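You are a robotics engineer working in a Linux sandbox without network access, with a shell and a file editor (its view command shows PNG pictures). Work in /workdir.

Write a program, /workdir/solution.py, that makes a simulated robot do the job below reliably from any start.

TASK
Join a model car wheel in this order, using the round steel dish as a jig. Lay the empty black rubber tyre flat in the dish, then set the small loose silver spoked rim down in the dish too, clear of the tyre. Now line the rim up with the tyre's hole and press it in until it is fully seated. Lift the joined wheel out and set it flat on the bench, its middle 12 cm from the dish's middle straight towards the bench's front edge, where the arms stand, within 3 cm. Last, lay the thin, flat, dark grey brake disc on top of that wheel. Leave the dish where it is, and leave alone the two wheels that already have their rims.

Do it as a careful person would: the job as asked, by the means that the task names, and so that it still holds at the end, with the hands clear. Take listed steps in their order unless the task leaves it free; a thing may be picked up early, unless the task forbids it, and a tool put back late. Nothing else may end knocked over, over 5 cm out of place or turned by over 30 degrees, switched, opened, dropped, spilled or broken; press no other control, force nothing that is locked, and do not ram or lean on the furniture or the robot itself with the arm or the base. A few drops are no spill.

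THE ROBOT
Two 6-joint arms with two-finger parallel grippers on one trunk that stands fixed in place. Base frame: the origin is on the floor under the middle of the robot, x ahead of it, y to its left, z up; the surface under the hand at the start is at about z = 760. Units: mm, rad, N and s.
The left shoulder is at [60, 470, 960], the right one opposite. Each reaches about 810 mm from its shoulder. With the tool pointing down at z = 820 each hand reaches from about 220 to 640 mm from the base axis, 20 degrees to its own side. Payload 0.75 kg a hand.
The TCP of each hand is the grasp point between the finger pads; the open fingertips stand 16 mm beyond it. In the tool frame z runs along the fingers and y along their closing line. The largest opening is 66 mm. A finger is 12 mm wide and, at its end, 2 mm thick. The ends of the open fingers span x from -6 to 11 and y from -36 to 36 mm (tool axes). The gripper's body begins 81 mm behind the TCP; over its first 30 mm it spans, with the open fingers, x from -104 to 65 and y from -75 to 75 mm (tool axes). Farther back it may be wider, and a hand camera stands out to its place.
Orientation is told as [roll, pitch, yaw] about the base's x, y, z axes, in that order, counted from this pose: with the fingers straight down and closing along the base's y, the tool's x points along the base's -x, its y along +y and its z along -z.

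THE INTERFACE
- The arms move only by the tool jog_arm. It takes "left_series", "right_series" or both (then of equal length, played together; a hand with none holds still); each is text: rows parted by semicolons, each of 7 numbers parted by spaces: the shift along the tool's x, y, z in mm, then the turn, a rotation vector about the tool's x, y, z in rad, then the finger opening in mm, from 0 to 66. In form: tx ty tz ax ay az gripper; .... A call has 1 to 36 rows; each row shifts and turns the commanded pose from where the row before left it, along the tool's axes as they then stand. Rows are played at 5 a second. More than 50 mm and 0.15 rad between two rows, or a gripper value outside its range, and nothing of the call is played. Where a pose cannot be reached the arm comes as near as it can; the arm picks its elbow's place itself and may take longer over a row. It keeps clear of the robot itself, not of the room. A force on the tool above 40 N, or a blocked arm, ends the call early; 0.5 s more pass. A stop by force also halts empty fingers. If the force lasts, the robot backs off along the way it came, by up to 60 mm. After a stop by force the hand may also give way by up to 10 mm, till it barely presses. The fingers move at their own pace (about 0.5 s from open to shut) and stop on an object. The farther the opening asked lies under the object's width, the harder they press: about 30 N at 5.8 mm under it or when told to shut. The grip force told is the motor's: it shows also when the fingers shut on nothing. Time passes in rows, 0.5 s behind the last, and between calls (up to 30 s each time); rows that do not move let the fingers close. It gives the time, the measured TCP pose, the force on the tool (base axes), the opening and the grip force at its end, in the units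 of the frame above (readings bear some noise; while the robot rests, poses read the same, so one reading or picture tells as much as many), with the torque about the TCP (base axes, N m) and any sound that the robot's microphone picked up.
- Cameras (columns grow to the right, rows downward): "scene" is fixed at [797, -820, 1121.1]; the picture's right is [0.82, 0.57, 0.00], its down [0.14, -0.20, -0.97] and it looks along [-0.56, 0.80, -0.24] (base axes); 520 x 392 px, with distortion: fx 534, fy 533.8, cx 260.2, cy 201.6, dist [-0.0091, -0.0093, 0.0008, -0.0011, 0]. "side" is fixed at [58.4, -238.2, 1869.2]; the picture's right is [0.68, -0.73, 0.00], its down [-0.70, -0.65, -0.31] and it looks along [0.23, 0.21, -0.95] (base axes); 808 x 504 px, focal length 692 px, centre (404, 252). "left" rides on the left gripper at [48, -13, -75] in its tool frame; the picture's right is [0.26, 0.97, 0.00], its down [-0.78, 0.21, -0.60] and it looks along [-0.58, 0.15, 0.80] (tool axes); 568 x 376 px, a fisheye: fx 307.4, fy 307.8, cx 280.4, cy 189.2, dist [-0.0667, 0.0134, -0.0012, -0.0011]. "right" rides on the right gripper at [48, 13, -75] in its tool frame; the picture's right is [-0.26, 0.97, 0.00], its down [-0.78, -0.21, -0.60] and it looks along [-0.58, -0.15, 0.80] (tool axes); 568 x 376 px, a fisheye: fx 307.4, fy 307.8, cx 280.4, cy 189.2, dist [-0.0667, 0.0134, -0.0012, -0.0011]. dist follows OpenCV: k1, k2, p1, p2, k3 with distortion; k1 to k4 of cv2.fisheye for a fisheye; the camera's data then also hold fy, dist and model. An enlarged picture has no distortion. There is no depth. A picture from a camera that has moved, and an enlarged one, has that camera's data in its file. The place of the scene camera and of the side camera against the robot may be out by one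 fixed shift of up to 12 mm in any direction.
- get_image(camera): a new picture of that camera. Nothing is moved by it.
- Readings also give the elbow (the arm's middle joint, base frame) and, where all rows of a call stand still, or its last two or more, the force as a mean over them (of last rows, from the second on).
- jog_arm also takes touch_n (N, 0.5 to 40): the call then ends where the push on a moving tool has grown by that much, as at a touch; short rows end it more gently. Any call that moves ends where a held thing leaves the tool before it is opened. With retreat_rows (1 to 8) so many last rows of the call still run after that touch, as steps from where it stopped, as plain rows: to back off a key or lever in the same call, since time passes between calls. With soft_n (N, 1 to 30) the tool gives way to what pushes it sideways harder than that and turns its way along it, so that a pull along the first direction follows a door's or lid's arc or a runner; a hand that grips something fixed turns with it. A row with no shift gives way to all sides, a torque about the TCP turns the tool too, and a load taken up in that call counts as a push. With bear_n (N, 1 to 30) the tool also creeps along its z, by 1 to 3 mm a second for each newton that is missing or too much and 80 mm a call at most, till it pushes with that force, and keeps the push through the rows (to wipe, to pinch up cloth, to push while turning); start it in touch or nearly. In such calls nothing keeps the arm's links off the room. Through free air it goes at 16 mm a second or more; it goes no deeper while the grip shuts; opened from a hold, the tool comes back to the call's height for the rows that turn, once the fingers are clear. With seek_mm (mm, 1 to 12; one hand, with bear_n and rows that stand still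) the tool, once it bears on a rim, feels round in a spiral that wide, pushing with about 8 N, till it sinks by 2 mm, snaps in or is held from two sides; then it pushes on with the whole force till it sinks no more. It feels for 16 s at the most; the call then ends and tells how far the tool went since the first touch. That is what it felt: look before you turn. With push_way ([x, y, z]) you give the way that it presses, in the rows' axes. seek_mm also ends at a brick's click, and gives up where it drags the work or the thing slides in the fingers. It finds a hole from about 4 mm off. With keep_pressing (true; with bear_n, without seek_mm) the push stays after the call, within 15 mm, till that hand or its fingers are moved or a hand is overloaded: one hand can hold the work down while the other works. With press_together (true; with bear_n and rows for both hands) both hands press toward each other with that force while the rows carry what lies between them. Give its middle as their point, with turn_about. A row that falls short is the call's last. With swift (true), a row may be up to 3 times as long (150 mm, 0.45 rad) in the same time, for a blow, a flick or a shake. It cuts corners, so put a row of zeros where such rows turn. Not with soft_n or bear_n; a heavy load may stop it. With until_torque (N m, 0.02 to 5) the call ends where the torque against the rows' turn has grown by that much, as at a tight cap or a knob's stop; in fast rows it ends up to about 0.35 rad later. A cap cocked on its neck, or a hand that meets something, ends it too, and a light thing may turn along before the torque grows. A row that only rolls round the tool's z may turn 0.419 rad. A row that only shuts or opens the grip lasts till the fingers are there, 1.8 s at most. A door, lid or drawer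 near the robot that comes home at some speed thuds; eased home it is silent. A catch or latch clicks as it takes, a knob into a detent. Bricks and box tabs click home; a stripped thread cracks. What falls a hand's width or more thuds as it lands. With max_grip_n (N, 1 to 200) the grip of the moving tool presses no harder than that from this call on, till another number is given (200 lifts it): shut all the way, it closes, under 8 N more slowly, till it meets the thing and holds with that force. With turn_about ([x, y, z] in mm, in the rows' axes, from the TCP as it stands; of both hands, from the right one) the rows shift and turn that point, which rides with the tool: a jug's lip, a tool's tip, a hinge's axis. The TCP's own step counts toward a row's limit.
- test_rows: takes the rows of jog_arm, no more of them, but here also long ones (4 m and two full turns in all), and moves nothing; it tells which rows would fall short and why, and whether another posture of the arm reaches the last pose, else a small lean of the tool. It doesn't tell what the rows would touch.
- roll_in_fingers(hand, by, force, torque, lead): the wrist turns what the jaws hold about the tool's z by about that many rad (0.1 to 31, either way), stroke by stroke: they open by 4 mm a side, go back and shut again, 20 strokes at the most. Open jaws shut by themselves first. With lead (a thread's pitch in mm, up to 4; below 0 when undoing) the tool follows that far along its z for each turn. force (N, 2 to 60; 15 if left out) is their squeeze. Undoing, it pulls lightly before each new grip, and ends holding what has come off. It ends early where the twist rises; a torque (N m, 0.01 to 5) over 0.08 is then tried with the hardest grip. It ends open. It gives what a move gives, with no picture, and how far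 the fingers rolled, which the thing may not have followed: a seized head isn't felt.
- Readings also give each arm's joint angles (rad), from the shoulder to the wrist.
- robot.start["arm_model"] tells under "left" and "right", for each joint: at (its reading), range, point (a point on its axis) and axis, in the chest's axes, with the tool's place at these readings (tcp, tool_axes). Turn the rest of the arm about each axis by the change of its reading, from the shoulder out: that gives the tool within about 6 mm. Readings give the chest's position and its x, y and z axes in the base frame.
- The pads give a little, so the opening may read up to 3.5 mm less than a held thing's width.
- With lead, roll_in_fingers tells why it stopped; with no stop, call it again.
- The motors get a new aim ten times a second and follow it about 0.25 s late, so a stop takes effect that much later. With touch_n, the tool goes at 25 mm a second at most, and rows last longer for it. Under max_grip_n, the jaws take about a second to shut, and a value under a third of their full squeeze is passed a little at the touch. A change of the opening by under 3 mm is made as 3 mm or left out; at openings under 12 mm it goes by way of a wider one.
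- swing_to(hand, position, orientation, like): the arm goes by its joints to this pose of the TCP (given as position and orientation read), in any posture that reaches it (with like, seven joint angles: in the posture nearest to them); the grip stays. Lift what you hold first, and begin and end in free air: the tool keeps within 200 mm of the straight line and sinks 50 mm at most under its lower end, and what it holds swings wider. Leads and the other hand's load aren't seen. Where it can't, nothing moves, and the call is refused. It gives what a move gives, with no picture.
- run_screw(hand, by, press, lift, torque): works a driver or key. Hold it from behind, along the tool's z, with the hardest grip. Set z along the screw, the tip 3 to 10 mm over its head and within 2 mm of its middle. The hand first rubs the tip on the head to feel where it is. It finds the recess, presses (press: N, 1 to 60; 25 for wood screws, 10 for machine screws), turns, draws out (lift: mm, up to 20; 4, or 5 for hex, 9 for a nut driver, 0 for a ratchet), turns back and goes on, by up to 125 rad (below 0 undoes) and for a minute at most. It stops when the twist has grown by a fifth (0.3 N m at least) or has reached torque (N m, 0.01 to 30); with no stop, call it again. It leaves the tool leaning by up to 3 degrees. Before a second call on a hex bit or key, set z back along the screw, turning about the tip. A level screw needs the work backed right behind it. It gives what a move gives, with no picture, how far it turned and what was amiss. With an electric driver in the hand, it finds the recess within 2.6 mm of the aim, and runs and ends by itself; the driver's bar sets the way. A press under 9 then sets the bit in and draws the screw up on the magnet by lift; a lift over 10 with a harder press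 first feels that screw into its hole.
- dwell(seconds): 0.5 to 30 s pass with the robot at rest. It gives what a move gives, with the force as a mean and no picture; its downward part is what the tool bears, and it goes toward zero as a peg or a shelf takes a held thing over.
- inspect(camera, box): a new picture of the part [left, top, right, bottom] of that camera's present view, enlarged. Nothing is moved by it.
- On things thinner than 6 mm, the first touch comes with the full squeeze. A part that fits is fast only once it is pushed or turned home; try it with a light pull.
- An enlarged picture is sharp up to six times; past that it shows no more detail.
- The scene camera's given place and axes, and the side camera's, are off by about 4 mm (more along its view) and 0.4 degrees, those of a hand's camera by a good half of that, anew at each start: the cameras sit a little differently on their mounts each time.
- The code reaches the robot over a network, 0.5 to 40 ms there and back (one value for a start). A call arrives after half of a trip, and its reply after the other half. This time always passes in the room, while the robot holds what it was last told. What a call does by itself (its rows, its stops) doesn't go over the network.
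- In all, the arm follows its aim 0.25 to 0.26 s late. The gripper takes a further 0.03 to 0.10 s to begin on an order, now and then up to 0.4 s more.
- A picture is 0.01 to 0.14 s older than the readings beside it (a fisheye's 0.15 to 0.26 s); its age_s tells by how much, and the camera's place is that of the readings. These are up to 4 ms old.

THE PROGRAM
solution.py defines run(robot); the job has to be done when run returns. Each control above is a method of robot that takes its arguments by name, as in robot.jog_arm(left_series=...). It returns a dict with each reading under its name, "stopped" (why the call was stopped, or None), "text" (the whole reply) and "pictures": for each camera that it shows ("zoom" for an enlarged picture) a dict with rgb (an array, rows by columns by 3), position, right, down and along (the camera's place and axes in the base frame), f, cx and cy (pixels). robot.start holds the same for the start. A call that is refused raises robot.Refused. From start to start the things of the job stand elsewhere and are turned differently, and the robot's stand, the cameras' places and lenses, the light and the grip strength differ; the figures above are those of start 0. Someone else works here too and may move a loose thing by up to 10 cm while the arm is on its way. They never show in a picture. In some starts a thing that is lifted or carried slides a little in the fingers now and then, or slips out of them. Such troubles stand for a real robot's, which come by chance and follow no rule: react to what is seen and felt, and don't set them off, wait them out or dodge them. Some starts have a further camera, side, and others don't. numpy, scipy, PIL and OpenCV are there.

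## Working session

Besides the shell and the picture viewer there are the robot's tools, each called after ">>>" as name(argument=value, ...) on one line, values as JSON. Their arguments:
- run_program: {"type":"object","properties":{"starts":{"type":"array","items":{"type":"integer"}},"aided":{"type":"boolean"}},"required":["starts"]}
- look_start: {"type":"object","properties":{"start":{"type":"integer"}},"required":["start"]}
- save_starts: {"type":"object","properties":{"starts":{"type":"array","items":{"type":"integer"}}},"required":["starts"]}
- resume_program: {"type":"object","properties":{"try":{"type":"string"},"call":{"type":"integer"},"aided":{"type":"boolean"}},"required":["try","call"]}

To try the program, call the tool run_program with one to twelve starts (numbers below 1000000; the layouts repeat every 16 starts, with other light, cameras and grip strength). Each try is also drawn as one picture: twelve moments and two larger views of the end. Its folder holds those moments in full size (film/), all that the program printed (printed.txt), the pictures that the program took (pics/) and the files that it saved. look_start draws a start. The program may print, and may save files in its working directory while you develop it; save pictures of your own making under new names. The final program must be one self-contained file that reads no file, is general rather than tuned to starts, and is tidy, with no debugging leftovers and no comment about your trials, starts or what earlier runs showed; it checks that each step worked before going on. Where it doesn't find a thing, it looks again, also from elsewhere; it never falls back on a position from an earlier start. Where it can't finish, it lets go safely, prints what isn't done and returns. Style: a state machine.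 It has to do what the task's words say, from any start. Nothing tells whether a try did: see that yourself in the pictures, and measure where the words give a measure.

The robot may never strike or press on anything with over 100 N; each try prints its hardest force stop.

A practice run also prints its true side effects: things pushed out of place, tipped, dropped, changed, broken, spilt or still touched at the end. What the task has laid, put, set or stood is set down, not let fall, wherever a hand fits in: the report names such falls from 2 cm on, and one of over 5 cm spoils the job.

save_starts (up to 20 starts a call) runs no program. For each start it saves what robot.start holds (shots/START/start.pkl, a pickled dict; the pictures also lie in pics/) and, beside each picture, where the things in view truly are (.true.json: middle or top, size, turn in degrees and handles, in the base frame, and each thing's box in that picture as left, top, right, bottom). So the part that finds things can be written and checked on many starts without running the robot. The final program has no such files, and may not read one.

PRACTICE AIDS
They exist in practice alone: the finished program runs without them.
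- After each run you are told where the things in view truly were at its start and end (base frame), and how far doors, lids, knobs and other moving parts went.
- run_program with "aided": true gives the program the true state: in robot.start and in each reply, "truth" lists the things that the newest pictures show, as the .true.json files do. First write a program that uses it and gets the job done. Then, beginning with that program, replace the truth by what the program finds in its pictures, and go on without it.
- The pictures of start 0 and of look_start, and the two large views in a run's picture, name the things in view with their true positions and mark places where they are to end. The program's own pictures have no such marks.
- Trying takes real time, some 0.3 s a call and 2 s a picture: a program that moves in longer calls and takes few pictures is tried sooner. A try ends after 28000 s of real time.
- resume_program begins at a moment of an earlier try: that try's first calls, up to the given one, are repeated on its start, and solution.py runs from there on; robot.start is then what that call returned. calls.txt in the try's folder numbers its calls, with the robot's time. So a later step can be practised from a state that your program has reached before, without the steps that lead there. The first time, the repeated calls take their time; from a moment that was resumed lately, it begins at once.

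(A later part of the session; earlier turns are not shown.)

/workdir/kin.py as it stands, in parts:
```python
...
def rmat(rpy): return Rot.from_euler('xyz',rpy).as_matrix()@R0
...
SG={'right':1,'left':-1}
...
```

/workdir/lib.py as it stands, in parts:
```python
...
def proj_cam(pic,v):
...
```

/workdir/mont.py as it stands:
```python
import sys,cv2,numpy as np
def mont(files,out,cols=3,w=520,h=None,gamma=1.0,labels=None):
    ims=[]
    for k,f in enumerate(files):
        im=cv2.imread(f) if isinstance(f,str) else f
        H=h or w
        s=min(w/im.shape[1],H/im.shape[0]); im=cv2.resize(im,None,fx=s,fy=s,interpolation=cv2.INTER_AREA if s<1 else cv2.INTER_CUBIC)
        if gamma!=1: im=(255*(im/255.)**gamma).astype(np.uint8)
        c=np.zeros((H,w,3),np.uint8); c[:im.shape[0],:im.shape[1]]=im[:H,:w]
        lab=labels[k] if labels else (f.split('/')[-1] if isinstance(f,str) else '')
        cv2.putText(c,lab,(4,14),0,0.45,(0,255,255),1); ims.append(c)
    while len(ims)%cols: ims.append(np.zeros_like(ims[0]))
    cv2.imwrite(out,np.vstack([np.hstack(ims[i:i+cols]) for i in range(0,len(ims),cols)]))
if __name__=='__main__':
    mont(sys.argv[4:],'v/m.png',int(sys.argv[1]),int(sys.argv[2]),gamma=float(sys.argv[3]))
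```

>>> run_program(starts=[3,4,6,13], aided=true)

```text
start 3: the program ran to its end; ended at 111 s after 112 calls; force stops 0; side effects: none; picture: runs/006_start3/film.png
truly, at the start (base frame, mm): front model tyre middle [397.0, 60.0, 765.0], turned -180.0 degrees; steel parts dish middle [482.0, -41.0, 768.0], turned -90.0 degrees; front silver model wheel middle [390.0, 100.0, 764.0], turned -90.0 degrees; bench front strip top [315.0, 50.0, 760.0], turned -90.0 degrees; grey brake disc middle [346.0, -178.0, 762.0], turned -23.0 degrees; red cabin tub middle [506.0, 103.0, 771.0], turned -70.0 degrees; steel tweezers middle [456.0, -250.0, 764.0], turned -90.0 degrees; tweezers leaf middle [452.0, -250.0, 763.0], turned to -0.0 degrees (shut 0.0, open 4.0); red car seat middle [625.0, 251.0, 771.0], turned -150.0 degrees; small clear bag middle [630.0, 38.0, 763.0]; left-hand red intake duct middle [647.0, 215.0, 765.0], turned -52.0 degrees; red headlamp cover pair middle [658.0, 26.0, 761.0], turned -99.0 degrees; grey sanding stick middle [465.0, 450.0, 762.0], turned -86.0 degrees; toothpick middle [698.0, 86.0, 761.0], turned -100.0 degrees; toothpick middle [687.0, 30.0, 766.0], turned -171.0 degrees; right-hand red intake duct middle [691.0, 251.0, 766.0], turned -64.0 degrees
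truly, at the end (base frame, mm): front model tyre middle [397.0, 60.0, 765.0], turned -180.0 degrees; steel parts dish middle [482.0, -41.0, 768.0], turned -90.0 degrees; front silver model wheel middle [390.0, 100.0, 764.0], turned -90.0 degrees; bench front strip top [315.0, 50.0, 760.0], turned -90.0 degrees; grey brake disc middle [346.0, -178.0, 762.0], turned -23.0 degrees; grey sanding stick middle [465.0, 450.0, 762.0], turned -86.0 degrees; red cabin tub middle [506.0, 103.0, 771.0], turned -70.0 degrees; steel tweezers middle [456.0, -250.0, 764.0], turned -90.0 degrees; tweezers leaf middle [452.0, -250.0, 763.0], turned to -0.0 degrees (shut 0.0, open 4.0); small clear bag middle [630.0, 38.0, 763.0]; red headlamp cover pair middle [658.0, 26.0, 761.0], turned -99.0 degrees; red car seat middle [625.0, 251.0, 771.0], turned -150.0 degrees; black chassis pan middle [667.0, -105.0, 770.0], turned -90.0 degrees; steel paint stirrer middle [531.0, 628.0, 761.0], turned 0.0 degrees; toothpick middle [687.0, 30.0, 766.0], turned -171.0 degrees; toothpick middle [693.0, 12.0, 761.0], turned -106.0 degrees
truly, parts that move: tweezers leaf turns from 0 (shut) to 4 (open) degrees: -0 at the start, -0 to -0 on the way, -0 at the end
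move park 0 [2.5 1.5 7.7] [  6.  -1.  -4. -12.  -2.  13.]
move f 0 [ 0.8 -1.4  2.9] [ -1. -11.  -6.   2.   2.   0.]
move  0 [ 0.7 -0.2  4.9] [ -0.  -3. -10.   1.   6.   0.]
move  0 [ 1.2  1.3 -0.2] [  1.  -3. -10.   4.   7.   2.]
move  0 [-0.7 -1.  -1.2] [-0. -8. -2.  5. -2.  1.]
move  0 [ 2.2 -3.  -1.3] [ -1. -18.  12.   7.  -3.  -1.]
move  0 [ 0.8  1.4 -3.7] [ -0. -19.  10.  11.  -1.  -6.]
move  0 [-0.5  0.1  0.8] [  1. -20.  13.   9.  -6.  -4.]
move  0 [-1.1  1.4 -1.3] [ -1. -16.   4.  12.  -1.  -8.]
move  0 [0.4 1.3 1.1] [  1. -13.   0.   5.  -2.  -2.]
move  0 [-1.2 -0.3  2.6] [ 0. -9. -1.  4. -3. -0.]
move  0 [-0.5 -0.5 -1. ] [ 1. -8. -5.  0.  2.  3.]
move  0 [-1.3 -0.7  1.7] [-3. -6. -6.  5.  2. -2.]
move  0 [ 2.6  1.9 -4.2] [-1. -8. -8.  8.  4. -2.]
move  0 [ 1.8 -0.8 -0.2] [  0. -14.   3.   8.  -3.  -3.]
move  0 [-1.4  1.2  0.6] [ 0. -7. -8.  8.  2.  1.]
move park 0 [ 0.5 -3.5  6.6] [-0.  7. -9. -4.  6.  5.]
move f 0 [ 0.4  2.4 -4.7] [  2. -13.   7. -12.  -7.  13.]
move  0 [ 1.  -0.2 -0.4] [  0. -15.  12.  -4. -11.   3.]
move  0 [ 0.2 -0.9 -4.3] [  1. -19.   9.  -3.  -9.   3.]
move  0 [ 1.2 -1.  -1.6] [  1. -20.  10.   1. -10.   2.]
move  0 [-0.3  1.3  0.8] [  1. -19.   9.  -1.  -8.  -0.]
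move  0 [-1.7 -0.1  0.5] [ -0. -14.   1.  -2.  -2.  -3.]
move  0 [ 0.   0.7 -0.7] [ -0. -16.   4.  -3.  -3.  -1.]
move  0 [ 0.9 -0.9  0. ] [  0. -17.   7.  -1.  -7.   0.]
move  0 [0.2 0.7 3.1] [ -0. -13.   6.  -0.  -5.  -0.]
move  0 [ 0.  -0.5  0.9] [ -0. -11.   5.  -1.  -5.   1.]
move  0 [-0.4  0.3 -1.4] [ -1. -11.   1.   2.  -1.  -3.]
move  0 [-1.1  0.6  0.5] [-2. -9. -1. -0.  1. -4.]
move  0 [ 1.5 -1.8 -2.4] [-0. -9. -5.  2.  3. -1.]
move  0 [ 0.9 -2.1 -2. ] [ 2. -9. -7.  1.  2.  0.]
move  0 [-0.   2.8 -1.3] [ 1. -9.  5. -0. -5. -2.]

start 4: the program ran to its end; ended at 113 s after 112 calls; force stops 0; side effects: none; picture: runs/006_start4/film.png
truly, at the start (base frame, mm): front model tyre middle [352.0, 19.0, 765.0], turned -127.0 degrees; steel parts dish middle [473.0, -11.0, 768.0], turned -90.0 degrees; front silver model wheel middle [390.0, 100.0, 764.0], turned -90.0 degrees; bench front strip top [315.0, 50.0, 760.0], turned -90.0 degrees; grey brake disc middle [347.0, -200.0, 762.0], turned 117.0 degrees; steel tweezers middle [456.0, -250.0, 764.0], turned -90.0 degrees; tweezers leaf middle [452.0, -250.0, 763.0], turned to -0.0 degrees (shut 0.0, open 4.0); red cabin tub middle [506.0, 103.0, 771.0], turned -70.0 degrees; black chassis pan middle [667.0, -105.0, 770.0], turned -90.0 degrees; small clear bag middle [630.0, 38.0, 763.0]; red headlamp cover pair middle [658.0, 26.0, 761.0], turned -99.0 degrees; red car seat middle [625.0, 251.0, 771.0], turned -150.0 degrees; instruction sheet middle [704.0, -237.0, 760.0], its own corners [[576.0, -146.0, 760.0], [575.0, -328.0, 760.0], [832.0, -328.0, 760.0], [833.0, -147.0, 760.0]], 100% lying open; model engine middle [718.0, -107.0, 774.0], turned -90.0 degrees; kit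 box lid middle [595.0, -432.0, 780.0], turned 0.0 degrees; left-hand red intake duct middle [647.0, 215.0, 765.0], turned -52.0 degrees
truly, at the end (base frame, mm): front model tyre middle [352.0, 19.0, 765.0], turned -127.0 degrees; steel parts dish middle [473.0, -11.0, 768.0], turned -90.0 degrees; front silver model wheel middle [390.0, 100.0, 764.0], turned -90.0 degrees; bench front strip top [315.0, 50.0, 760.0], turned -90.0 degrees; grey brake disc middle [347.0, -200.0, 762.0], turned 117.0 degrees; grey sanding stick middle [465.0, 450.0, 762.0], turned -86.0 degrees; red cabin tub middle [506.0, 103.0, 771.0], turned -70.0 degrees; steel tweezers middle [456.0, -250.0, 764.0], turned -90.0 degrees; tweezers leaf middle [452.0, -250.0, 763.0], turned to -0.0 degrees (shut 0.0, open 4.0); small clear bag middle [630.0, 38.0, 763.0]; red headlamp cover pair middle [658.0, 26.0, 761.0], turned -99.0 degrees; black chassis pan middle [667.0, -105.0, 770.0], turned -90.0 degrees; red car seat middle [625.0, 251.0, 771.0], turned -150.0 degrees; steel paint stirrer middle [531.0, 628.0, 761.0], turned 0.0 degrees; toothpick middle [687.0, 30.0, 766.0], turned -171.0 degrees; toothpick middle [693.0, 12.0, 761.0], turned -106.0 degrees
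truly, parts that move: tweezers leaf turns from 0 (shut) to 4 (open) degrees: -0 at the start, -0 to -0 on the way, -0 at the end
move park 0 [2.9 2.2 9.1] [  3.   0.  -2. -10.  -3.   9.]
move f 0 [ 1.1 -1.7  3.7] [ -0. -11.  -4.   1.  -0.   3.]
move  0 [-1.  -0.8  3.9] [-1. -5. -7. -1.  2.  2.]
move  0 [ 1.3 -1.4  1.2] [-1. -7. -1. -1.  0.  0.]
move  0 [ 2.  -0.2 -0.2] [  0. -11.   6.  -1.  -4.   2.]
move  0 [ 0.7  1.1 -0.5] [ 1. -8. -1. -2.  1.  6.]
move  0 [-0.4  1.2 -4.8] [  3. -11.  -3.  -6.   0.   9.]
move  0 [ 2.1 -0.5  3.3] [  3. -14.   8.  -3.  -6.   3.]
move  0 [-2.6  1.  -3.8] [  0. -12.   2.   6.  -6.  -5.]
move  0 [0.5 0.9 3.4] [ 1. -7. -5.  0.  0. -1.]
move  0 [ 1.  -0.5 -0.4] [ 2. -9. -2. -3. -0. -0.]
move  0 [ 0.4  1.1 -0. ] [ 4. -9. -2. -5. -2.  4.]
move  0 [0.1 0.6 3.7] [ 4. -3. -4. -4. -0.  3.]
move  0 [-0.2 -1.8 -2.4] [ 2. -9.  7.  8. -3. -8.]
move  0 [-2.7  0.1 -4.8] [ -0. -12.   3.   7.  -4.  -3.]
move  0 [-0.2 -0.7  0. ] [ -1. -10.   0.   7.   0.  -1.]
move park 0 [-4.8 -3.4  4. ] [-3.  7. -9. -6.  3.  3.]
move f 0 [ 0.7  0.8 -2.4] [  1.  -4.   0. -10.  -1.   9.]
move  0 [ 1.2 -1.8 -2.9] [-0. -4. -4. -2. -0.  4.]
move  0 [2.6 0.1 0.3] [  2. -10.  -4.  -2.  -4.   2.]
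move  0 [-1.   0.5 -0.5] [-1. -9. -6.  4. -1. -1.]
move  0 [0.7 3.2 0.8] [ -2. -11.  -1.   0.   1.  -2.]
move  0 [-0.4  0.5  2.2] [-3. -9.  1.  2. -2. -2.]
move  0 [ 2.7 -1.9 -0.2] [  0. -11.   3.   1.  -3.   1.]
move  0 [-0.5 -0.8 -1.8] [ -1. -10.  -1.   5.   0.  -2.]
move  0 [0.1 1.8 2.9] [-2. -6. -1.  5.  3. -4.]
move  0 [-0.5 -1.8  0.1] [-1. -3. -7.  4.  6. -0.]
move  0 [-0.4 -0.6 -2.5] [ 0. -7. -2.  3. -2.  0.]
move  0 [-0.8  0.3 -0.6] [ 0. -5. -7.  0.  4.  3.]
move  0 [ 1.7 -1.8 -1.9] [  2.  -4. -12.   2.   7.   4.]
move  0 [-0.8 -0.9 -3. ] [  3.  -4. -18.  -1.   9.   7.]
move  0 [-0.4  0.8  2.2] [  0.  -5. -11.   4.   3.   2.]

start 6: the program ran to its end; ended at 111 s after 112 calls; force stops 0; side effects: none; picture: runs/006_start6/film.png
truly, at the start (base frame, mm): front model tyre middle [363.0, 20.0, 765.0], turned -63.0 degrees; steel parts dish middle [483.0, -64.0, 768.0], turned -90.0 degrees; front silver model wheel middle [390.0, 100.0, 764.0], turned -90.0 degrees; bench front strip top [315.0, 50.0, 760.0], turned -90.0 degrees; grey brake disc middle [304.0, -171.0, 762.0], turned -132.0 degrees; red cabin tub middle [506.0, 102.0, 771.0], turned -70.0 degrees; tweezers leaf middle [451.0, -250.0, 763.0], turned to -0.0 degrees (shut 0.0, open 4.0); steel tweezers middle [456.0, -250.0, 764.0], turned -90.0 degrees; red car seat middle [625.0, 251.0, 771.0], turned -150.0 degrees; left-hand red intake duct middle [647.0, 215.0, 765.0], turned -52.0 degrees; small clear bag middle [630.0, 38.0, 763.0]; grey sanding stick middle [465.0, 450.0, 762.0], turned -86.0 degrees; red headlamp cover pair middle [658.0, 25.0, 761.0], turned -99.0 degrees; right-hand red intake duct middle [691.0, 251.0, 766.0], turned -64.0 degrees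; toothpick middle [698.0, 86.0, 761.0], turned -100.0 degrees; toothpick middle [687.0, 30.0, 766.0], turned -171.0 degrees
truly, at the end (base frame, mm): front model tyre middle [363.0, 20.0, 765.0], turned -63.0 degrees; steel parts dish middle [483.0, -64.0, 768.0], turned -90.0 degrees; front silver model wheel middle [390.0, 100.0, 764.0], turned -90.0 degrees; bench front strip top [315.0, 50.0, 760.0], turned -90.0 degrees; grey brake disc middle [304.0, -171.0, 762.0], turned -132.0 degrees; grey sanding stick middle [465.0, 450.0, 762.0], turned -86.0 degrees; red cabin tub middle [506.0, 102.0, 771.0], turned -70.0 degrees; steel tweezers middle [456.0, -250.0, 764.0], turned -90.0 degrees; tweezers leaf middle [451.0, -250.0, 763.0], turned to -0.0 degrees (shut 0.0, open 4.0); small clear bag middle [630.0, 38.0, 763.0]; red headlamp cover pair middle [658.0, 25.0, 761.0], turned -99.0 degrees; red car seat middle [625.0, 251.0, 771.0], turned -150.0 degrees; black chassis pan middle [667.0, -105.0, 770.0], turned -90.0 degrees; steel paint stirrer middle [532.0, 628.0, 761.0], turned 0.0 degrees; toothpick middle [687.0, 30.0, 766.0], turned -171.0 degrees; toothpick middle [693.0, 12.0, 761.0], turned -106.0 degrees
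truly, parts that move: tweezers leaf turns from 0 (shut) to 4 (open) degrees: -0 at the start, -0 to -0 on the way, -0 at the end
move park 0 [2.7 2.8 7.3] [-1. -3. -3. -6. -1.  1.]
move f 0 [ 1.3 -1.   2.4] [ -0. -13.  -4.   3.  -2.  -3.]
move  0 [ 0.3 -1.   2.5] [ 0. -9. -6. -0.  2.  1.]
move  0 [1.6 0.3 1.9] [  1. -10.  -0.   1.  -2.  -1.]
move  0 [ 0.5 -1.3  2.5] [  0. -11.   6.   4.  -6.  -3.]
move  0 [ 1.1 -0.1 -1.9] [  0. -15.  12.   8.  -9.  -5.]
move  0 [-0.8  2.4 -4.7] [  1. -12.  -3.   3.   0.  -1.]
move  0 [ 1.5 -1.   2.9] [  1. -14.   7.   4.  -5.  -2.]
move  0 [-0.   1.5 -3.6] [  0. -14.   1.  12.  -1.  -9.]
move  0 [-0.4  1.2  1.9] [ 1. -8. -8.  4.  3.  0.]
move  0 [-0.7 -0.5  0.3] [ -0. -11.  -2.   4.  -4.  -3.]
move  0 [ 1.2 -0.9  0.4] [  1. -13.   3.   2.  -5.  -2.]
move  0 [1.1 1.3 1.6] [ 3. -6. -5.  1.  4. -1.]
move  0 [ 1.  -0.9 -2. ] [  3. -14.   8.  11.  -3. -10.]
move  0 [-2.7  0.5 -3.4] [  2. -15.   5.   7.  -6.  -5.]
move  0 [-0.4 -0.4  1.7] [  1. -12.   3.   7.  -3.  -3.]
move park 0 [-0.5 -1.5  2. ] [ 4. -3. -3. -4.  4.  6.]
move f 0 [-0.1  0.1 -2.8] [-2. -8.  1. -0. -5. -3.]
move  0 [ 1.4  0.7 -3.8] [ -3. -13.   3.   5.  -3.  -2.]
move  0 [-0.6  0.5 -4.2] [ -3. -17.   1.   1.  -1.  -2.]
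move  0 [ 1.7 -0.7  0.2] [ -2. -18.   4.   6.  -3.  -5.]
move  0 [0.4 0.5 0.2] [ -1. -18.   5.   1.  -3.  -2.]
move  0 [ 0.2 -0.2  2.2] [  0. -14.   3.   0.  -0.   1.]
move  0 [ 0.5  0.9 -0.5] [ -1. -21.  14.   1.  -8.  -2.]
move  0 [-1.9 -1.1 -0.6] [ -2. -18.   8.   4.  -6.  -3.]
move  0 [0.8 0.7 5.1] [ -2. -11.   8.   4.  -6.  -2.]
move  0 [-1.1 -1.6 -3.5] [ -3. -11.   0.   6.  -0.  -2.]
move  0 [ 2.7 -0.3 -0.4] [  0. -20.  19.   5. -15.   1.]
move  0 [-3.7 -0.7  2. ] [ -1. -11.   8.   1. -11.   2.]
move  0 [ 0.8  0.2 -4.3] [ -2. -15.   6.   6.  -6.  -3.]
move  0 [ 0.4  0.5 -2.1] [ -2. -19.  11.   4. -10.  -3.]
move  0 [ 0.7 -0.8  0.2] [ -1. -18.   9.   5.  -9.  -5.]

start 13: the program ran to its end; ended at 109 s after 112 calls; force stops 0; side effects: none; picture: runs/006_start13/film.png
truly, at the start (base frame, mm): front model tyre middle [359.0, -5.0, 765.0], turned -35.0 degrees; steel parts dish middle [481.0, -21.0, 768.0], turned -90.0 degrees; front silver model wheel middle [390.0, 150.0, 764.0], turned -90.0 degrees; bench front strip top [315.0, 100.0, 760.0], turned -90.0 degrees; grey brake disc middle [380.0, 35.0, 762.0], turned 164.0 degrees; red cabin tub middle [506.0, 152.0, 771.0], turned -70.0 degrees; steel tweezers middle [456.0, -200.0, 764.0], turned -90.0 degrees; tweezers leaf middle [451.0, -200.0, 763.0], turned to -0.0 degrees (shut 0.0, open 4.0); red car seat middle [625.0, 301.0, 771.0], turned -150.0 degrees; left-hand red intake duct middle [647.0, 265.0, 765.0], turned -52.0 degrees; small clear bag middle [630.0, 88.0, 763.0]; grey sanding stick middle [465.0, 500.0, 762.0], turned -86.0 degrees; red headlamp cover pair middle [658.0, 75.0, 761.0], turned -99.0 degrees; right-hand red intake duct middle [691.0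, 301.0, 766.0], turned -64.0 degrees; black chassis pan middle [667.0, -55.0, 770.0], turned -90.0 degrees; red roof panel middle [706.0, 285.0, 761.0], turned -90.0 degrees
truly, at the end (base frame, mm): front model tyre middle [359.0, -5.0, 765.0], turned -35.0 degrees; steel parts dish middle [481.0, -21.0, 768.0], turned -90.0 degrees; front silver model wheel middle [390.0, 150.0, 764.0], turned -90.0 degrees; bench front strip top [315.0, 100.0, 760.0], turned -90.0 degrees; grey brake disc middle [380.0, 35.0, 762.0], turned 164.0 degrees; red cabin tub middle [506.0, 152.0, 771.0], turned -70.0 degrees; grey sanding stick middle [465.0, 500.0, 762.0], turned -86.0 degrees; small clear bag middle [630.0, 88.0, 763.0]; red headlamp cover pair middle [658.0, 75.0, 761.0], turned -99.0 degrees; toothpick middle [687.0, 80.0, 766.0], turned -171.0 degrees; black chassis pan middle [667.0, -55.0, 770.0], turned -90.0 degrees; red dashboard middle [693.0, 66.0, 769.0], turned -169.0 degrees; toothpick middle [693.0, 62.0, 761.0], turned -106.0 degrees; steel tweezers middle [456.0, -200.0, 764.0], turned -90.0 degrees; black hub carrier middle [703.0, 75.0, 762.0], turned 75.0 degrees; tweezers leaf middle [451.0, -200.0, 763.0], turned to -0.0 degrees (shut 0.0, open 4.0)
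truly, parts that move: tweezers leaf turns from 0 (shut) to 4 (open) degrees: -0 at the start, -0 to -0 on the way, -0 at the end
move park 0 [1.6 1.8 8.6] [  4.   1.  -4. -12.  -3.  13.]
move f 0 [ 2.4 -0.3  2.3] [  1. -12.  -4.   3.  -2.  -0.]
move  0 [ 0.8 -1.5  0.7] [  1. -12.  -0.   1.  -2.   3.]
move  0 [ 1.  -1.7  1.2] [  1. -14.   4.  -1.  -2.   3.]
move  0 [ 0.3 -0.6 -0.1] [ -0. -16.   8.   3.  -4.   0.]
move  0 [-0.3  1.3 -1.5] [  0. -15.   5.   3.  -5.   3.]
move  0 [ 0.5  0.8 -2.8] [  0. -16.   2.   6.  -2.   1.]
move  0 [ 0.3 -0.3  2.1] [  2. -15.   5.   3.  -4.   1.]
move  0 [ 0.1  1.  -3.4] [  2. -18.   4.   3.  -5.   4.]
move  0 [ 0.8 -0.6  0.3] [  2. -20.   8.   3.  -6.   4.]
move  0 [-0.1 -0.6  1.5] [  3. -17.   6.  -0.  -3.   2.]
move  0 [-0.9 -0.1 -0.8] [  1. -12.  -5.   2.   5.   3.]
move  0 [-0.  -1.7  3. ] [ -0. -13.   3.   2.  -3.  -0.]
move  0 [-1.5  0.9  2.8] [-1. -6. -1.  3. -1. -2.]
move  0 [ 1.1  0.8 -4.9] [-1. -9. -5.  6.  3. -2.]
move  0 [ 0.5  0.5 -2.2] [ -0. -12.  -2.   5.  -1.  -3.]
move park 0 [ 0.7 -2.8  4.6] [ 2. -2. -3. -8.  4.  8.]
move f 0 [ 1.6  0.6 -4.9] [  3.  -6.  -1. -12.  -1.   4.]
move  0 [ 1.6 -0.1 -3.6] [ 1. -9. -2. -3.  2. -0.]
move  0 [ 0.1 -1.1 -3. ] [  1. -10.  -4.   1.   2.   1.]
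move  0 [ 0.5  0.7 -0.3] [  2. -12.  -2.  -1.   2.   2.]
move  0 [ 0.4 -2.2 -0.5] [  3. -10.  -6.   1.   0.   4.]
move  0 [0.5 1.4 0.8] [  3. -12.  -0.  -1.  -1.   4.]
move  0 [-0.1 -0.3  0. ] [ 3. -9. -5. -1.  4.  0.]
move  0 [-0.2  0.3  1. ] [  3. -12.   2.   2.  -3.  -1.]
move  0 [-2.3  0.4 -0. ] [  0. -10.   0.   3.  -3.   0.]
move  0 [-1.   0.4  2.5] [-1. -5. -4.  2.  0. -0.]
move  0 [-1.1 -1.  -0.4] [-2. -3. -8.  6.  0. -4.]
move  0 [ 1.2 -1.3 -2. ] [-0. -5. -7.  4. -2. -1.]
move  0 [1.6 1.5 0.9] [ 2. -7. -1. -2. -3.  6.]
move  0 [ 1.1  1.3 -1.9] [  1. -12.   4.   2.  -3.  -1.]
move  0 [-0.4  1.1 -1.7] [ -0. -16.   9.   3.  -5.  -1.]
```

```bash
cd /workdir; python3 - <<'EOF'
import pickle,cv2,numpy as np
from mont import mont
from lib import proj_cam
P=pickle.load(open('runs/006_start3/pics.pkl','rb'))
ims=[]
for i in (0,2,4):
    ims.append(P[i]['pic']['rgb'][:,:,::-1].copy())
for i in (1,3,5):
    ims.append(P[i]['pic']['rgb'][:,:,::-1].copy()); print({k:v for k,v in P[i]['pic'].items() if k in('f','cx','cy')},P[i]['pic']['rgb'].shape,P[i]['r']['left_grip_width'])
mont(ims,'v/m.png',3,568,376,0.6)
from kin import *
for s in (3,4,6,13):
  P=pickle.load(open(f'runs/006_start{s}/pics.pkl','rb'))
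  for i in (0,10,22,30):
    p=P[i]; r=p['r']; sd=p['side']; R=rmat(r[sd+'_orientation']); c=p['pic']
    print(s,sd,np.round(R.T@(c['position']-r[sd+'_position']),1),np.round(R.T@c['right'],3),np.round(R.T@c['along'],3),c['f'],c['fy'],c['cx'],c['cy'],c['dist'],c['rgb'].shape)
EOF
```

```text
{'f': 650.7, 'cx': 270.7, 'cy': 444.1} (568, 568, 3) 66.0
{'f': 650.7, 'cx': 270.7, 'cy': 444.1} (568, 568, 3) 40.0
{'f': 650.7, 'cx': 270.7, 'cy': 444.1} (568, 568, 3) 20.0
3 left [ 48.2 -12.3 -74.9] [0.253 0.967 0.001] [-0.578  0.151  0.802] 307.4 307.8 280.4 189.2 [-0.0667  0.0134 -0.0012 -0.0011] (376, 568, 3)
3 left [ 47.8 -12.1 -74.5] [0.255 0.967 0.   ] [-0.577  0.152  0.803] 307.4 307.8 280.4 189.2 [-0.0667  0.0134 -0.0012 -0.0011] (376, 568, 3)
3 right [ 48.1  12.2 -74.9] [-0.258  0.966 -0.002] [-0.577 -0.153  0.803] 307.4 307.8 280.4 189.2 [-0.0667  0.0134 -0.0012 -0.0011] (376, 568, 3)
3 right [ 48.1  12.4 -75.1] [-0.259  0.966 -0.002] [-0.577 -0.153  0.803] 307.4 307.8 280.4 189.2 [-0.0667  0.0134 -0.0012 -0.0011] (376, 568, 3)
4 left [ 48.2 -12.9 -74.8] [ 0.255  0.967 -0.   ] [-0.576  0.152  0.803] 307.4 307.8 280.4 189.2 [-0.0667  0.0134 -0.0012 -0.0011] (376, 568, 3)
4 left [ 48.2 -12.8 -74.4] [ 0.254  0.967 -0.002] [-0.577  0.153  0.802] 307.4 307.8 280.4 189.2 [-0.0667  0.0134 -0.0012 -0.0011] (376, 568, 3)
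4 right [ 47.7  12.4 -74.9] [-0.257  0.966  0.   ] [-0.577 -0.154  0.802] 307.4 307.8 280.4 189.2 [-0.0667  0.0134 -0.0012 -0.0011] (376, 568, 3)
4 right [ 47.6  11.8 -74.9] [-0.255  0.967 -0.   ] [-0.578 -0.153  0.801] 307.4 307.8 280.4 189.2 [-0.0667  0.0134 -0.0012 -0.0011] (376, 568, 3)
6 left [ 47.8 -13.2 -74.7] [ 0.257  0.966 -0.001] [-0.576  0.154  0.803] 307.4 307.8 280.4 189.2 [-0.0667  0.0134 -0.0012 -0.0011] (376, 568, 3)
6 left [ 47.8 -13.4 -74.9] [ 0.257  0.966 -0.001] [-0.576  0.154  0.803] 307.4 307.8 280.4 189.2 [-0.0667  0.0134 -0.0012 -0.0011] (376, 568, 3)
6 right [ 47.2  12.3 -75.3] [-0.254  0.967 -0.001] [-0.578 -0.15   0.802] 307.4 307.8 280.4 189.2 [-0.0667  0.0134 -0.0012 -0.0011] (376, 568, 3)
6 right [ 47.3  12.6 -75.4] [-0.255  0.967 -0.001] [-0.578 -0.152  0.802] 307.4 307.8 280.4 189.2 [-0.0667  0.0134 -0.0012 -0.0011] (376, 568, 3)
13 left [ 47.2 -12.2 -75.1] [ 0.256  0.967 -0.   ] [-0.576  0.153  0.803] 307.4 307.8 280.4 189.2 [-0.0667  0.0134 -0.0012 -0.0011] (376, 568, 3)
13 left [ 47.2 -12.6 -75. ] [ 0.257  0.966 -0.002] [-0.576  0.155  0.803] 307.4 307.8 280.4 189.2 [-0.0667  0.0134 -0.0012 -0.0011] (376, 568, 3)
13 right [ 47.7  13.3 -74.9] [-0.257  0.967  0.   ] [-0.577 -0.154  0.802] 307.4 307.8 280.4 189.2 [-0.0667  0.0134 -0.0012 -0.0011] (376, 568, 3)
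13 right [ 47.7  13.2 -75.2] [-0.256  0.967  0.002] [-0.577 -0.154  0.802] 307.4 307.8 280.4 189.2 [-0.0667  0.0134 -0.0012 -0.0011] (376, 568, 3)
```

View /workdir/v/m.png

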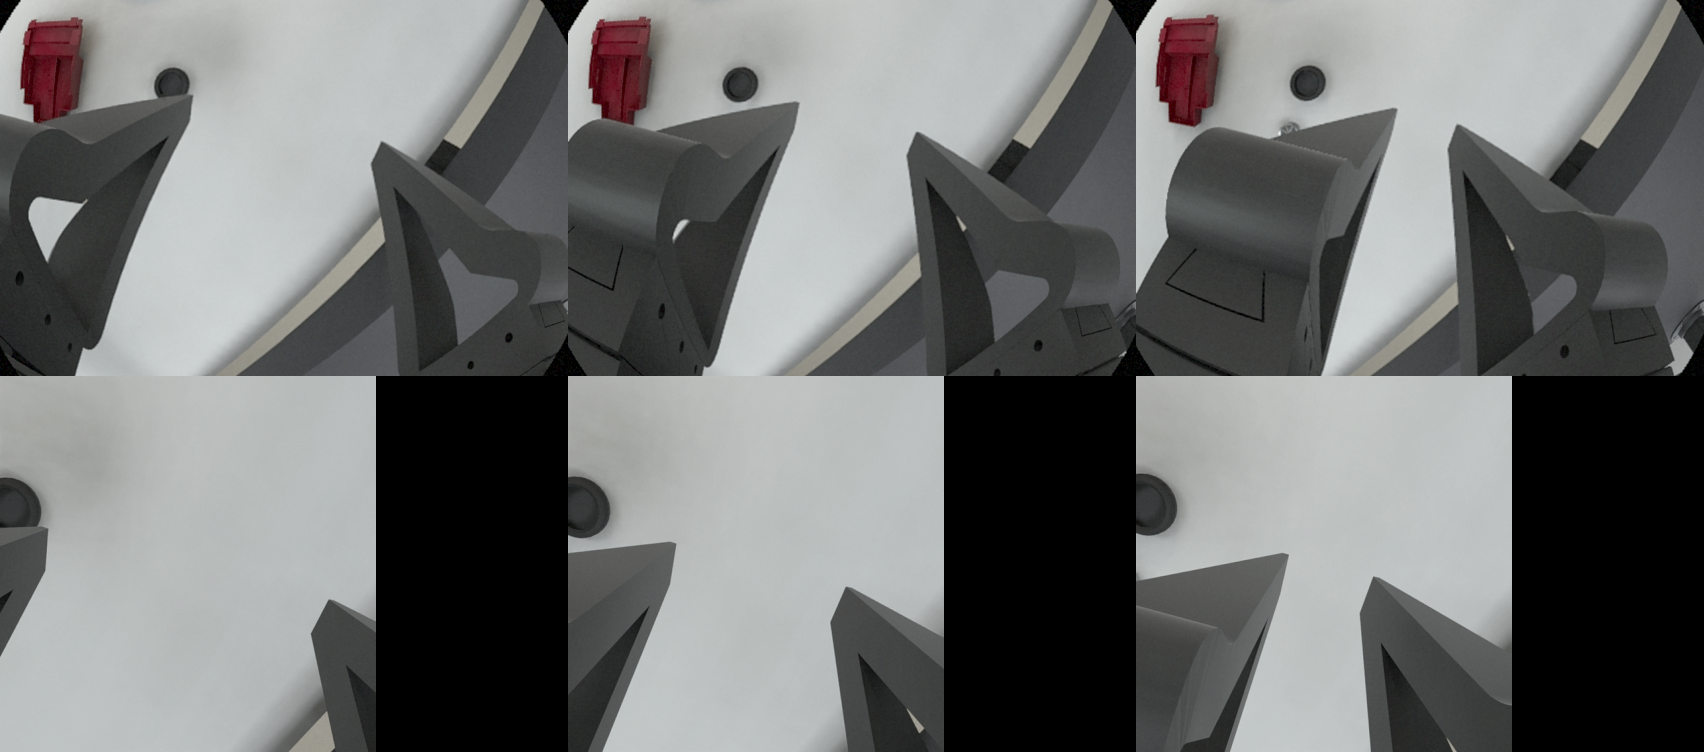

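```bash
cd /workdir; python3 - <<'EOF'
import pickle,cv2,numpy as np
from kin import *
from lib import proj_cam
np.set_printoptions(linewidth=200,suppress=True,precision=2)
for s in (3,4,6,13):
  P=pickle.load(open(f'runs/006_start{s}/pics.pkl','rb'))
  for base in (0,22):
    for i in (1,3,5,7):
        p=P[base+i]; r=p['r']; sd=p['side']; R=rmat(r[sd+'_orientation']); c=p['pic']; g=r[sd+'_grip_width']
        gray=cv2.GaussianBlur(c['rgb'].mean(2).astype(np.float32),(0,0),1); m=(gray<0.55*np.percentile(gray,70)).astype(np.uint8)
        cs=sorted(cv2.findContours(m,cv2.RETR_EXTERNAL,cv2.CHAIN_APPROX_NONE)[0],key=cv2.contourArea)[-2:]
        o=R.T@(c['position']-r[sd+'_position']); M=R.T@np.c_[c['right'],c['down'],c['along']]
        out=[]
        for k in cs:
            pts=cv2.approxPolyDP(k,1.5,True)[:,0]
            pts=pts[(pts.min(1)>3)&(pts.max(1)<564)]
            d=np.c_[(pts[:,0]-c['cx'])/c['f'],(pts[:,1]-c['cy'])/c['f'],np.ones(len(pts))]@M.T
            X=o+d*((16-o[2])/d[:,2])[:,None]
            X=X[(np.abs(np.abs(X[:,1])-g/2)<4)&(np.abs(X[:,0])<10)]
            X[:,1]-=np.sign(X[:,1])*g/2
            out.append((int(np.sign(d[:,1].mean()*0+ (o+d[0]*90/d[0,2])[1])),X[:,:2].round(1).tolist()))
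        if s in(3,4) or i==3: print(s,sd,g,sorted(out))
EOF
```

```text
3 left 66.0 [(-1, [[1.8, 1.5]]), (1, [[2.3, 0.3]])]
3 left 40.0 [(-1, [[1.9, 1.5]]), (1, [[2.8, 0.7]])]
3 left 20.0 [(-1, [[1.5, 1.3]]), (1, [[2.3, 1.0]])]
3 left 8.0 [(-1, []), (1, [[1.7, 1.1]])]
3 right 66.0 [(-1, [[8.0, -2.3], [8.0, -3.7], [-2.1, -2.2]]), (1, [[8.0, 0.6], [-2.2, 0.5], [8.2, 2.3]])]
3 right 40.0 [(-1, [[7.7, -1.8], [-2.4, -1.7]]), (1, [[8.0, 0.1], [-2.8, 0.0], [8.0, 1.8]])]
3 right 20.0 [(-1, [[8.0, -1.3], [8.1, -2.4], [-2.0, -1.2]]), (1, [[8.2, -0.2], [-1.9, -0.4], [8.1, 1.5]])]
3 right 8.0 [(-1, [[7.8, -1.0], [7.8, -2.4], [-2.2, -0.8]]), (1, [[8.0, -0.3], [8.0, 1.1]])]
4 left 66.0 [(-1, []), (1, [[9.1, 3.2], [-0.9, 3.1]])]
4 left 40.1 [(-1, [[9.4, 0.1], [9.5, -1.5], [-1.7, 0.1]]), (1, [[9.3, 2.4], [-0.9, 2.3]])]
4 left 19.9 [(-1, [[9.4, 0.7], [9.3, -0.9], [-2.0, 0.8]]), (1, [[9.3, 2.2], [-0.8, 2.1]])]
4 left 7.9 [(-1, [[9.5, 1.0], [9.5, -0.2], [7.6, 1.4]]), (1, [[9.1, 1.9], [-1.1, 1.8], [9.3, 3.3]])]
4 right 66.0 [(-1, [[6.9, -2.4], [7.0, -3.5], [-2.6, -2.3]]), (1, [[7.0, -2.3], [5.4, -2.6], [-2.8, -2.7], [7.0, -0.9]])]
4 right 40.1 [(-1, [[6.8, -2.2], [6.8, -3.6], [-2.6, -2.1]]), (1, [[6.8, -2.1], [-3.5, -2.3], [6.8, -1.0]])]
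4 right 19.9 [(-1, [[6.4, -2.8], [-3.3, -2.7]]), (1, [[6.6, -2.3], [-4.6, -2.6], [6.0, -0.2]])]
4 right 7.9 [(-1, [[6.5, -3.0], [-3.0, -2.9]]), (1, [[6.7, -2.6], [6.7, -1.2]])]
6 left 40.0 [(-1, [[0.0, -1.8]]), (1, [[0.6, -1.3]])]
6 right 40.0 [(-1, [[5.0, 1.5], [5.2, 0.0], [-4.2, 1.6]]), (1, [[5.5, 0.6], [-4.7, 0.5], [5.4, 2.4]])]
13 left 40.0 [(-1, [[7.4, -0.0], [7.3, -1.3], [-2.2, 0.3], [6.6, 0.2]]), (1, [[7.0, -0.8], [-2.0, -0.8], [7.2, 0.1]])]
13 right 40.0 [(-1, [[9.7, -0.2], [9.8, -1.9], [-1.3, -0.8], [0.5, -0.2]]), (1, [[7.8, -3.2], [4.8, -2.2], [2.6, -0.5], [0.0, -0.6]])]
```

```bash
cd /workdir; cat > fing.py <<'EOF'
import pickle,cv2,numpy as np
from kin import *
from lib import proj_cam
from scipy.optimize import least_squares
from scipy.ndimage import map_coordinates
np.set_printoptions(linewidth=200,suppress=True,precision=2)
def mount(sd):
    m=SG[sd]; a=np.array([-0.577,-m*0.153,0.8025]); r=np.array([-m*0.256,0.9667,0]); a/=np.linalg.norm(a); r-=a*(a@r); r/=np.linalg.norm(r)
    return np.array([48,m*12.7,-75.]),np.c_[r,np.cross(a,r),a]
S=[]
for s in (3,4,6,13):
  P=pickle.load(open(f'runs/006_start{s}/pics.pkl','rb'))
  for base in (0,22):
    S.append([(P[base+i]['side'],P[base+i]['r'][P[base+i]['side']+'_grip_width'],P[base+i]['pic'],cv2.GaussianBlur(P[base+i]['pic']['rgb'].mean(2).astype(np.float32),(0,0),1)) for i in (1,3,5)])
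def edges(m):
    w,t,s1,s2,s3,y0=m
    A=np.array([w/2,y0,16]);B=np.array([-w/2,y0,16]);A2=np.array([w/2,y0+t,16])
    return [(A+(B-A)*.15,A+(B-A)*.85,8),(B+np.array([s1,0,-1])*2,B+np.array([s1,0,-1])*25,12),(A2+np.array([s2,s3,-1])*2,A2+np.array([s2,s3,-1])*22,12)]
def pts(m,off,sd,g,pic):
    o,M=mount(sd); U=[];N=[]
    for sg in (-1,1):
        inside=proj_cam(pic,(np.array([2,sg*(g/2+2),6])-o-off)@M)[0]
        for a,b,n in edges(m):
            X=a+(b-a)*np.linspace(0,1,n)[:,None]; X=X*[1,sg,1]+[0,sg*g/2,0]
            u=proj_cam(pic,(X-o-off)@M); d=u[-1]-u[0]; nn=np.array([d[1],-d[0]])/np.linalg.norm(d)
            if nn@(u.mean(0)-inside)<0: nn=-nn
            U.append(u);N.append(np.tile(nn,(n,1)))
    return np.vstack(U),np.vstack(N)
def search(gray,U,N,R):
    t=np.arange(-R,R+.01,.25); X=U[:,None]+N[:,None]*t[None,:,None]
    v=map_coordinates(gray,[X[...,1],X[...,0]],order=1,mode='nearest'); d=v[:,4:]-v[:,:-4]; k=d.argmax(1)
    return U+N*t[2:-2][k][:,None],d.max(1)>8
m=np.array([10,1.5,0,.5,.3,0.]); offs=np.zeros((8,3))
for R in (35,25,12,6,4):
    obs=[]
    for k,s in enumerate(S):
        for sd,g,pic,gray in s:
            U,N=pts(m,offs[k],sd,g,pic); E,ok=search(gray,U,N,R); obs.append((k,sd,g,pic,E,ok))
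    def res(x):
        o=[]
        for k,sd,g,pic,E,ok in obs:
            U,N=pts(x[:6],x[6:].reshape(8,3)[k],sd,g,pic); o.append((((E-U)*N).sum(1))[ok])
        return np.concatenate(o)
    x=least_squares(res,np.r_[m,offs.ravel()],loss='cauchy',f_scale=R/6).x; m=x[:6]; offs=x[6:].reshape(8,3); print(R,m,np.median(np.abs(res(x))))
print(offs,offs.mean(0))
# visual hull
g3=np.mgrid[-30:70:1.5,-1:60:1.5,-85:18:1.5].reshape(3,-1).T; keep=np.ones(len(g3),bool)
for si,s in enumerate((3,4,6,13)):
  P=pickle.load(open(f'runs/006_start{s}/pics.pkl','rb'))
  for bi,base in enumerate((0,22)):
    for i in (0,2,4,6):
        p=P[base+i]; sd=p['side']; g=p['r'][sd+'_grip_width']; o,M=mount(sd); gray=p['pic']['rgb'].mean(2); bg=(gray>0.75*np.percentile(gray,85)).astype(np.uint8); bg=cv2.erode(bg,np.ones((5,5),np.uint8))
        for sg in (-1,1):
            u=np.round(proj_cam(p['pic'],(g3*[1,sg,1]+[0,sg*g/2,0]-o-offs[si*2+bi])@M)).astype(int); ins=(u[:,0]>=0)&(u[:,0]<568)&(u[:,1]>=0)&(u[:,1]<376)
            keep[ins]&=bg[u[ins,1],u[ins,0]]==0
for z in np.arange(-85,18,6):
    k=keep&(np.abs(g3[:,2]-z)<.7)
    if k.any(): print(z,[(y,g3[k&(np.abs(g3[:,1]-y)<.7),0].min(),g3[k&(np.abs(g3[:,1]-y)<.7),0].max()) for y in (0.5,6.5,12.5,18.5,24.5,30.5,42.5) if (k&(np.abs(g3[:,1]-y)<.7)).any()].__repr__().replace('np.float64',''))
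EOF
python3 fing.py
```

```text
35 [10.66  0.75 -0.16  0.23  0.38  0.67] 1.1012799920349305
25 [10.38  0.92 -0.15  0.21  0.42  0.38] 0.8061010590329517
12 [10.2   1.31 -0.15  0.2   0.43  0.18] 0.6278300556432717
6 [10.    1.7  -0.16  0.2   0.44  0.01] 0.47517626160734194
4 [ 9.95  1.83 -0.17  0.2   0.44 -0.03] 0.4165797621097279
[[-5.93 -0.95 -1.53]
 [-4.52 -0.18  3.78]
 [-5.93 -0.81  4.96]
 [-2.05  2.21 -0.54]
 [-6.39  1.3   0.73]
 [-0.18 -0.37 -2.52]
 [-2.21  0.23 -2.54]
 [-5.3   0.83 -1.02]] [-4.06  0.28  0.17]
-85 [(0.5, (-30.0), (36.0)), (6.5, (-30.0), (36.0)), (12.5, (-30.0), (36.0)), (18.5, (-30.0), (45.0)), (24.5, (-30.0), (39.0)), (30.5, (-30.0), (42.0)), (42.5, (-30.0), (43.5))]
-79 [(0.5, (-30.0), (48.0)), (6.5, (-30.0), (46.5)), (12.5, (-30.0), (48.0)), (18.5, (-30.0), (42.0)), (24.5, (-30.0), (46.5)), (30.5, (-30.0), (43.5)), (42.5, (-30.0), (54.0))]
-73 [(0.5, (-30.0), (43.5)), (6.5, (-30.0), (49.5)), (12.5, (-30.0), (48.0)), (18.5, (-30.0), (58.5)), (24.5, (-30.0), (51.0)), (30.5, (-30.0), (55.5)), (42.5, (-30.0), (69.0))]
-67 [(0.5, (-30.0), (69.0)), (6.5, (-30.0), (69.0)), (12.5, (-30.0), (69.0)), (18.5, (-30.0), (69.0)), (24.5, (-30.0), (69.0)), (30.5, (-30.0), (69.0)), (42.5, (-30.0), (69.0))]
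-61 [(0.5, (51.0), (69.0)), (6.5, (-18.0), (69.0)), (12.5, (-30.0), (69.0)), (18.5, (-30.0), (69.0)), (24.5, (-30.0), (69.0)), (30.5, (-30.0), (69.0)), (42.5, (-30.0), (69.0))]
-55 [(0.5, (57.0), (69.0)), (6.5, (-27.0), (69.0)), (12.5, (-30.0), (69.0)), (18.5, (-30.0), (69.0)), (24.5, (-30.0), (69.0)), (30.5, (-30.0), (69.0)), (42.5, (-30.0), (69.0))]
-49 [(0.5, (60.0), (69.0)), (6.5, (-30.0), (69.0)), (12.5, (-30.0), (69.0)), (18.5, (-30.0), (69.0)), (24.5, (-30.0), (69.0)), (30.5, (-30.0), (69.0)), (42.5, (-30.0), (69.0))]
-43 [(0.5, (58.5), (69.0)), (6.5, (-28.5), (69.0)), (12.5, (-30.0), (69.0)), (18.5, (-30.0), (69.0)), (24.5, (-30.0), (69.0)), (30.5, (-30.0), (69.0)), (42.5, (-30.0), (69.0))]
-37 [(0.5, (64.5), (69.0)), (6.5, (-28.5), (69.0)), (12.5, (-30.0), (69.0)), (18.5, (-30.0), (69.0)), (24.5, (-30.0), (69.0)), (30.5, (-30.0), (69.0)), (42.5, (-30.0), (69.0))]
-31 [(0.5, (63.0), (69.0)), (6.5, (-28.5), (69.0)), (12.5, (-30.0), (69.0)), (18.5, (-30.0), (69.0)), (24.5, (-30.0), (69.0)), (30.5, (-30.0), (69.0)), (42.5, (-16.5), (69.0))]
-25 [(0.5, (63.0), (69.0)), (6.5, (-28.5), (69.0)), (12.5, (-30.0), (67.5)), (18.5, (-30.0), (69.0)), (24.5, (-30.0), (69.0)), (30.5, (-30.0), (69.0)), (42.5, (-18.0), (69.0))]
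-19 [(6.5, (-25.5), (69.0)), (12.5, (-30.0), (13.5)), (18.5, (-30.0), (69.0)), (24.5, (-30.0), (7.5)), (30.5, (-30.0), (54.0)), (42.5, (-22.5), (69.0))]
-13 [(0.5, (69.0), (69.0)), (6.5, (-25.5), (13.5)), (12.5, (-30.0), (69.0)), (18.5, (-30.0), (7.5)), (24.5, (-30.0), (4.5)), (30.5, (-30.0), (0.0)), (42.5, (-28.5), (69.0))]
-7 [(0.5, (69.0), (69.0)), (6.5, (-22.5), (10.5)), (12.5, (-30.0), (9.0)), (18.5, (-30.0), (4.5)), (24.5, (-30.0), (1.5)), (30.5, (-30.0), (-3.0)), (42.5, (-30.0), (67.5))]
-1 [(0.5, (67.5), (69.0)), (6.5, (-21.0), (9.0)), (12.5, (-30.0), (6.0)), (18.5, (-30.0), (3.0)), (24.5, (-30.0), (-1.5)), (30.5, (-30.0), (-6.0)), (42.5, (-30.0), (43.5))]
5 [(0.5, (-7.5), (69.0)), (6.5, (-19.5), (7.5)), (12.5, (-30.0), (3.0)), (18.5, (-30.0), (-1.5)), (24.5, (-30.0), (-6.0)), (30.5, (-30.0), (-9.0)), (42.5, (-30.0), (-16.5))]
11 [(0.5, (-7.5), (69.0)), (6.5, (-16.5), (4.5)), (12.5, (-30.0), (0.0)), (18.5, (-30.0), (-4.5)), (24.5, (-30.0), (-7.5)), (30.5, (-30.0), (-12.0)), (42.5, (-30.0), (-21.0))]
17 [(0.5, (-6.0), (69.0)), (6.5, (-15.0), (1.5)), (12.5, (-30.0), (-3.0)), (18.5, (-30.0), (-7.5)), (24.5, (-30.0), (-10.5)), (30.5, (-30.0), (-15.0)), (42.5, (-30.0), (-24.0))]
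```

```bash
cd /workdir; python3 - <<'EOF'
import pickle,cv2,numpy as np
from kin import *
from lib import proj_cam
from mont import mont
def mount(sd):
    m=SG[sd]; a=np.array([-0.577,-m*0.153,0.8025]); r=np.array([-m*0.256,0.9667,0]); a/=np.linalg.norm(a); r-=a*(a@r); r/=np.linalg.norm(r)
    return np.array([48,m*12.7,-75.]),np.c_[r,np.cross(a,r),a]
offs=np.array([[-5.93,-0.95,-1.53],[-4.52,-0.18,3.78]])+[2.5,0,0]
def sl(z,x0,x1,y0,y1): return [[x,y,z] for x in (x0,x1) for y in (y0,y1)]
parts=[sl(16,-2.5,7.5,0,1.8)+sl(-50,-13.7,20.7,0,31), sl(-36,0,21,0,25)+sl(-41,0,28,0,27)+sl(-50,-13.7,30,0,31)+sl(-66,-14,28,0,40)]
P=pickle.load(open('runs/006_start3/pics.pkl','rb')); ims=[]
for bi,base in enumerate((0,22)):
  for i in (0,2,4):
    p=P[base+i]; sd=p['side']; g=p['r'][sd+'_grip_width']; o,M=mount(sd); im=(255*(p['pic']['rgb'][:,:,::-1]/255.)**.6).astype(np.uint8).copy()
    for sg in (-1,1):
        for part in parts:
            X=np.array(part)*[1,sg,1]+[0,sg*g/2,0]
            X=np.vstack([X[:,None]+(X[None]-X[:,None])*t for t in np.linspace(0,.5,4)]).reshape(-1,3)
            u=proj_cam(p['pic'],(X-o-offs[bi])@M)
            cv2.polylines(im,[cv2.convexHull(u.astype(np.int32))],True,(0,255,0),1)
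    ims.append(im)
mont(ims,'v/m.png',3,568,376)
EOF
```

```text
(no output)
```

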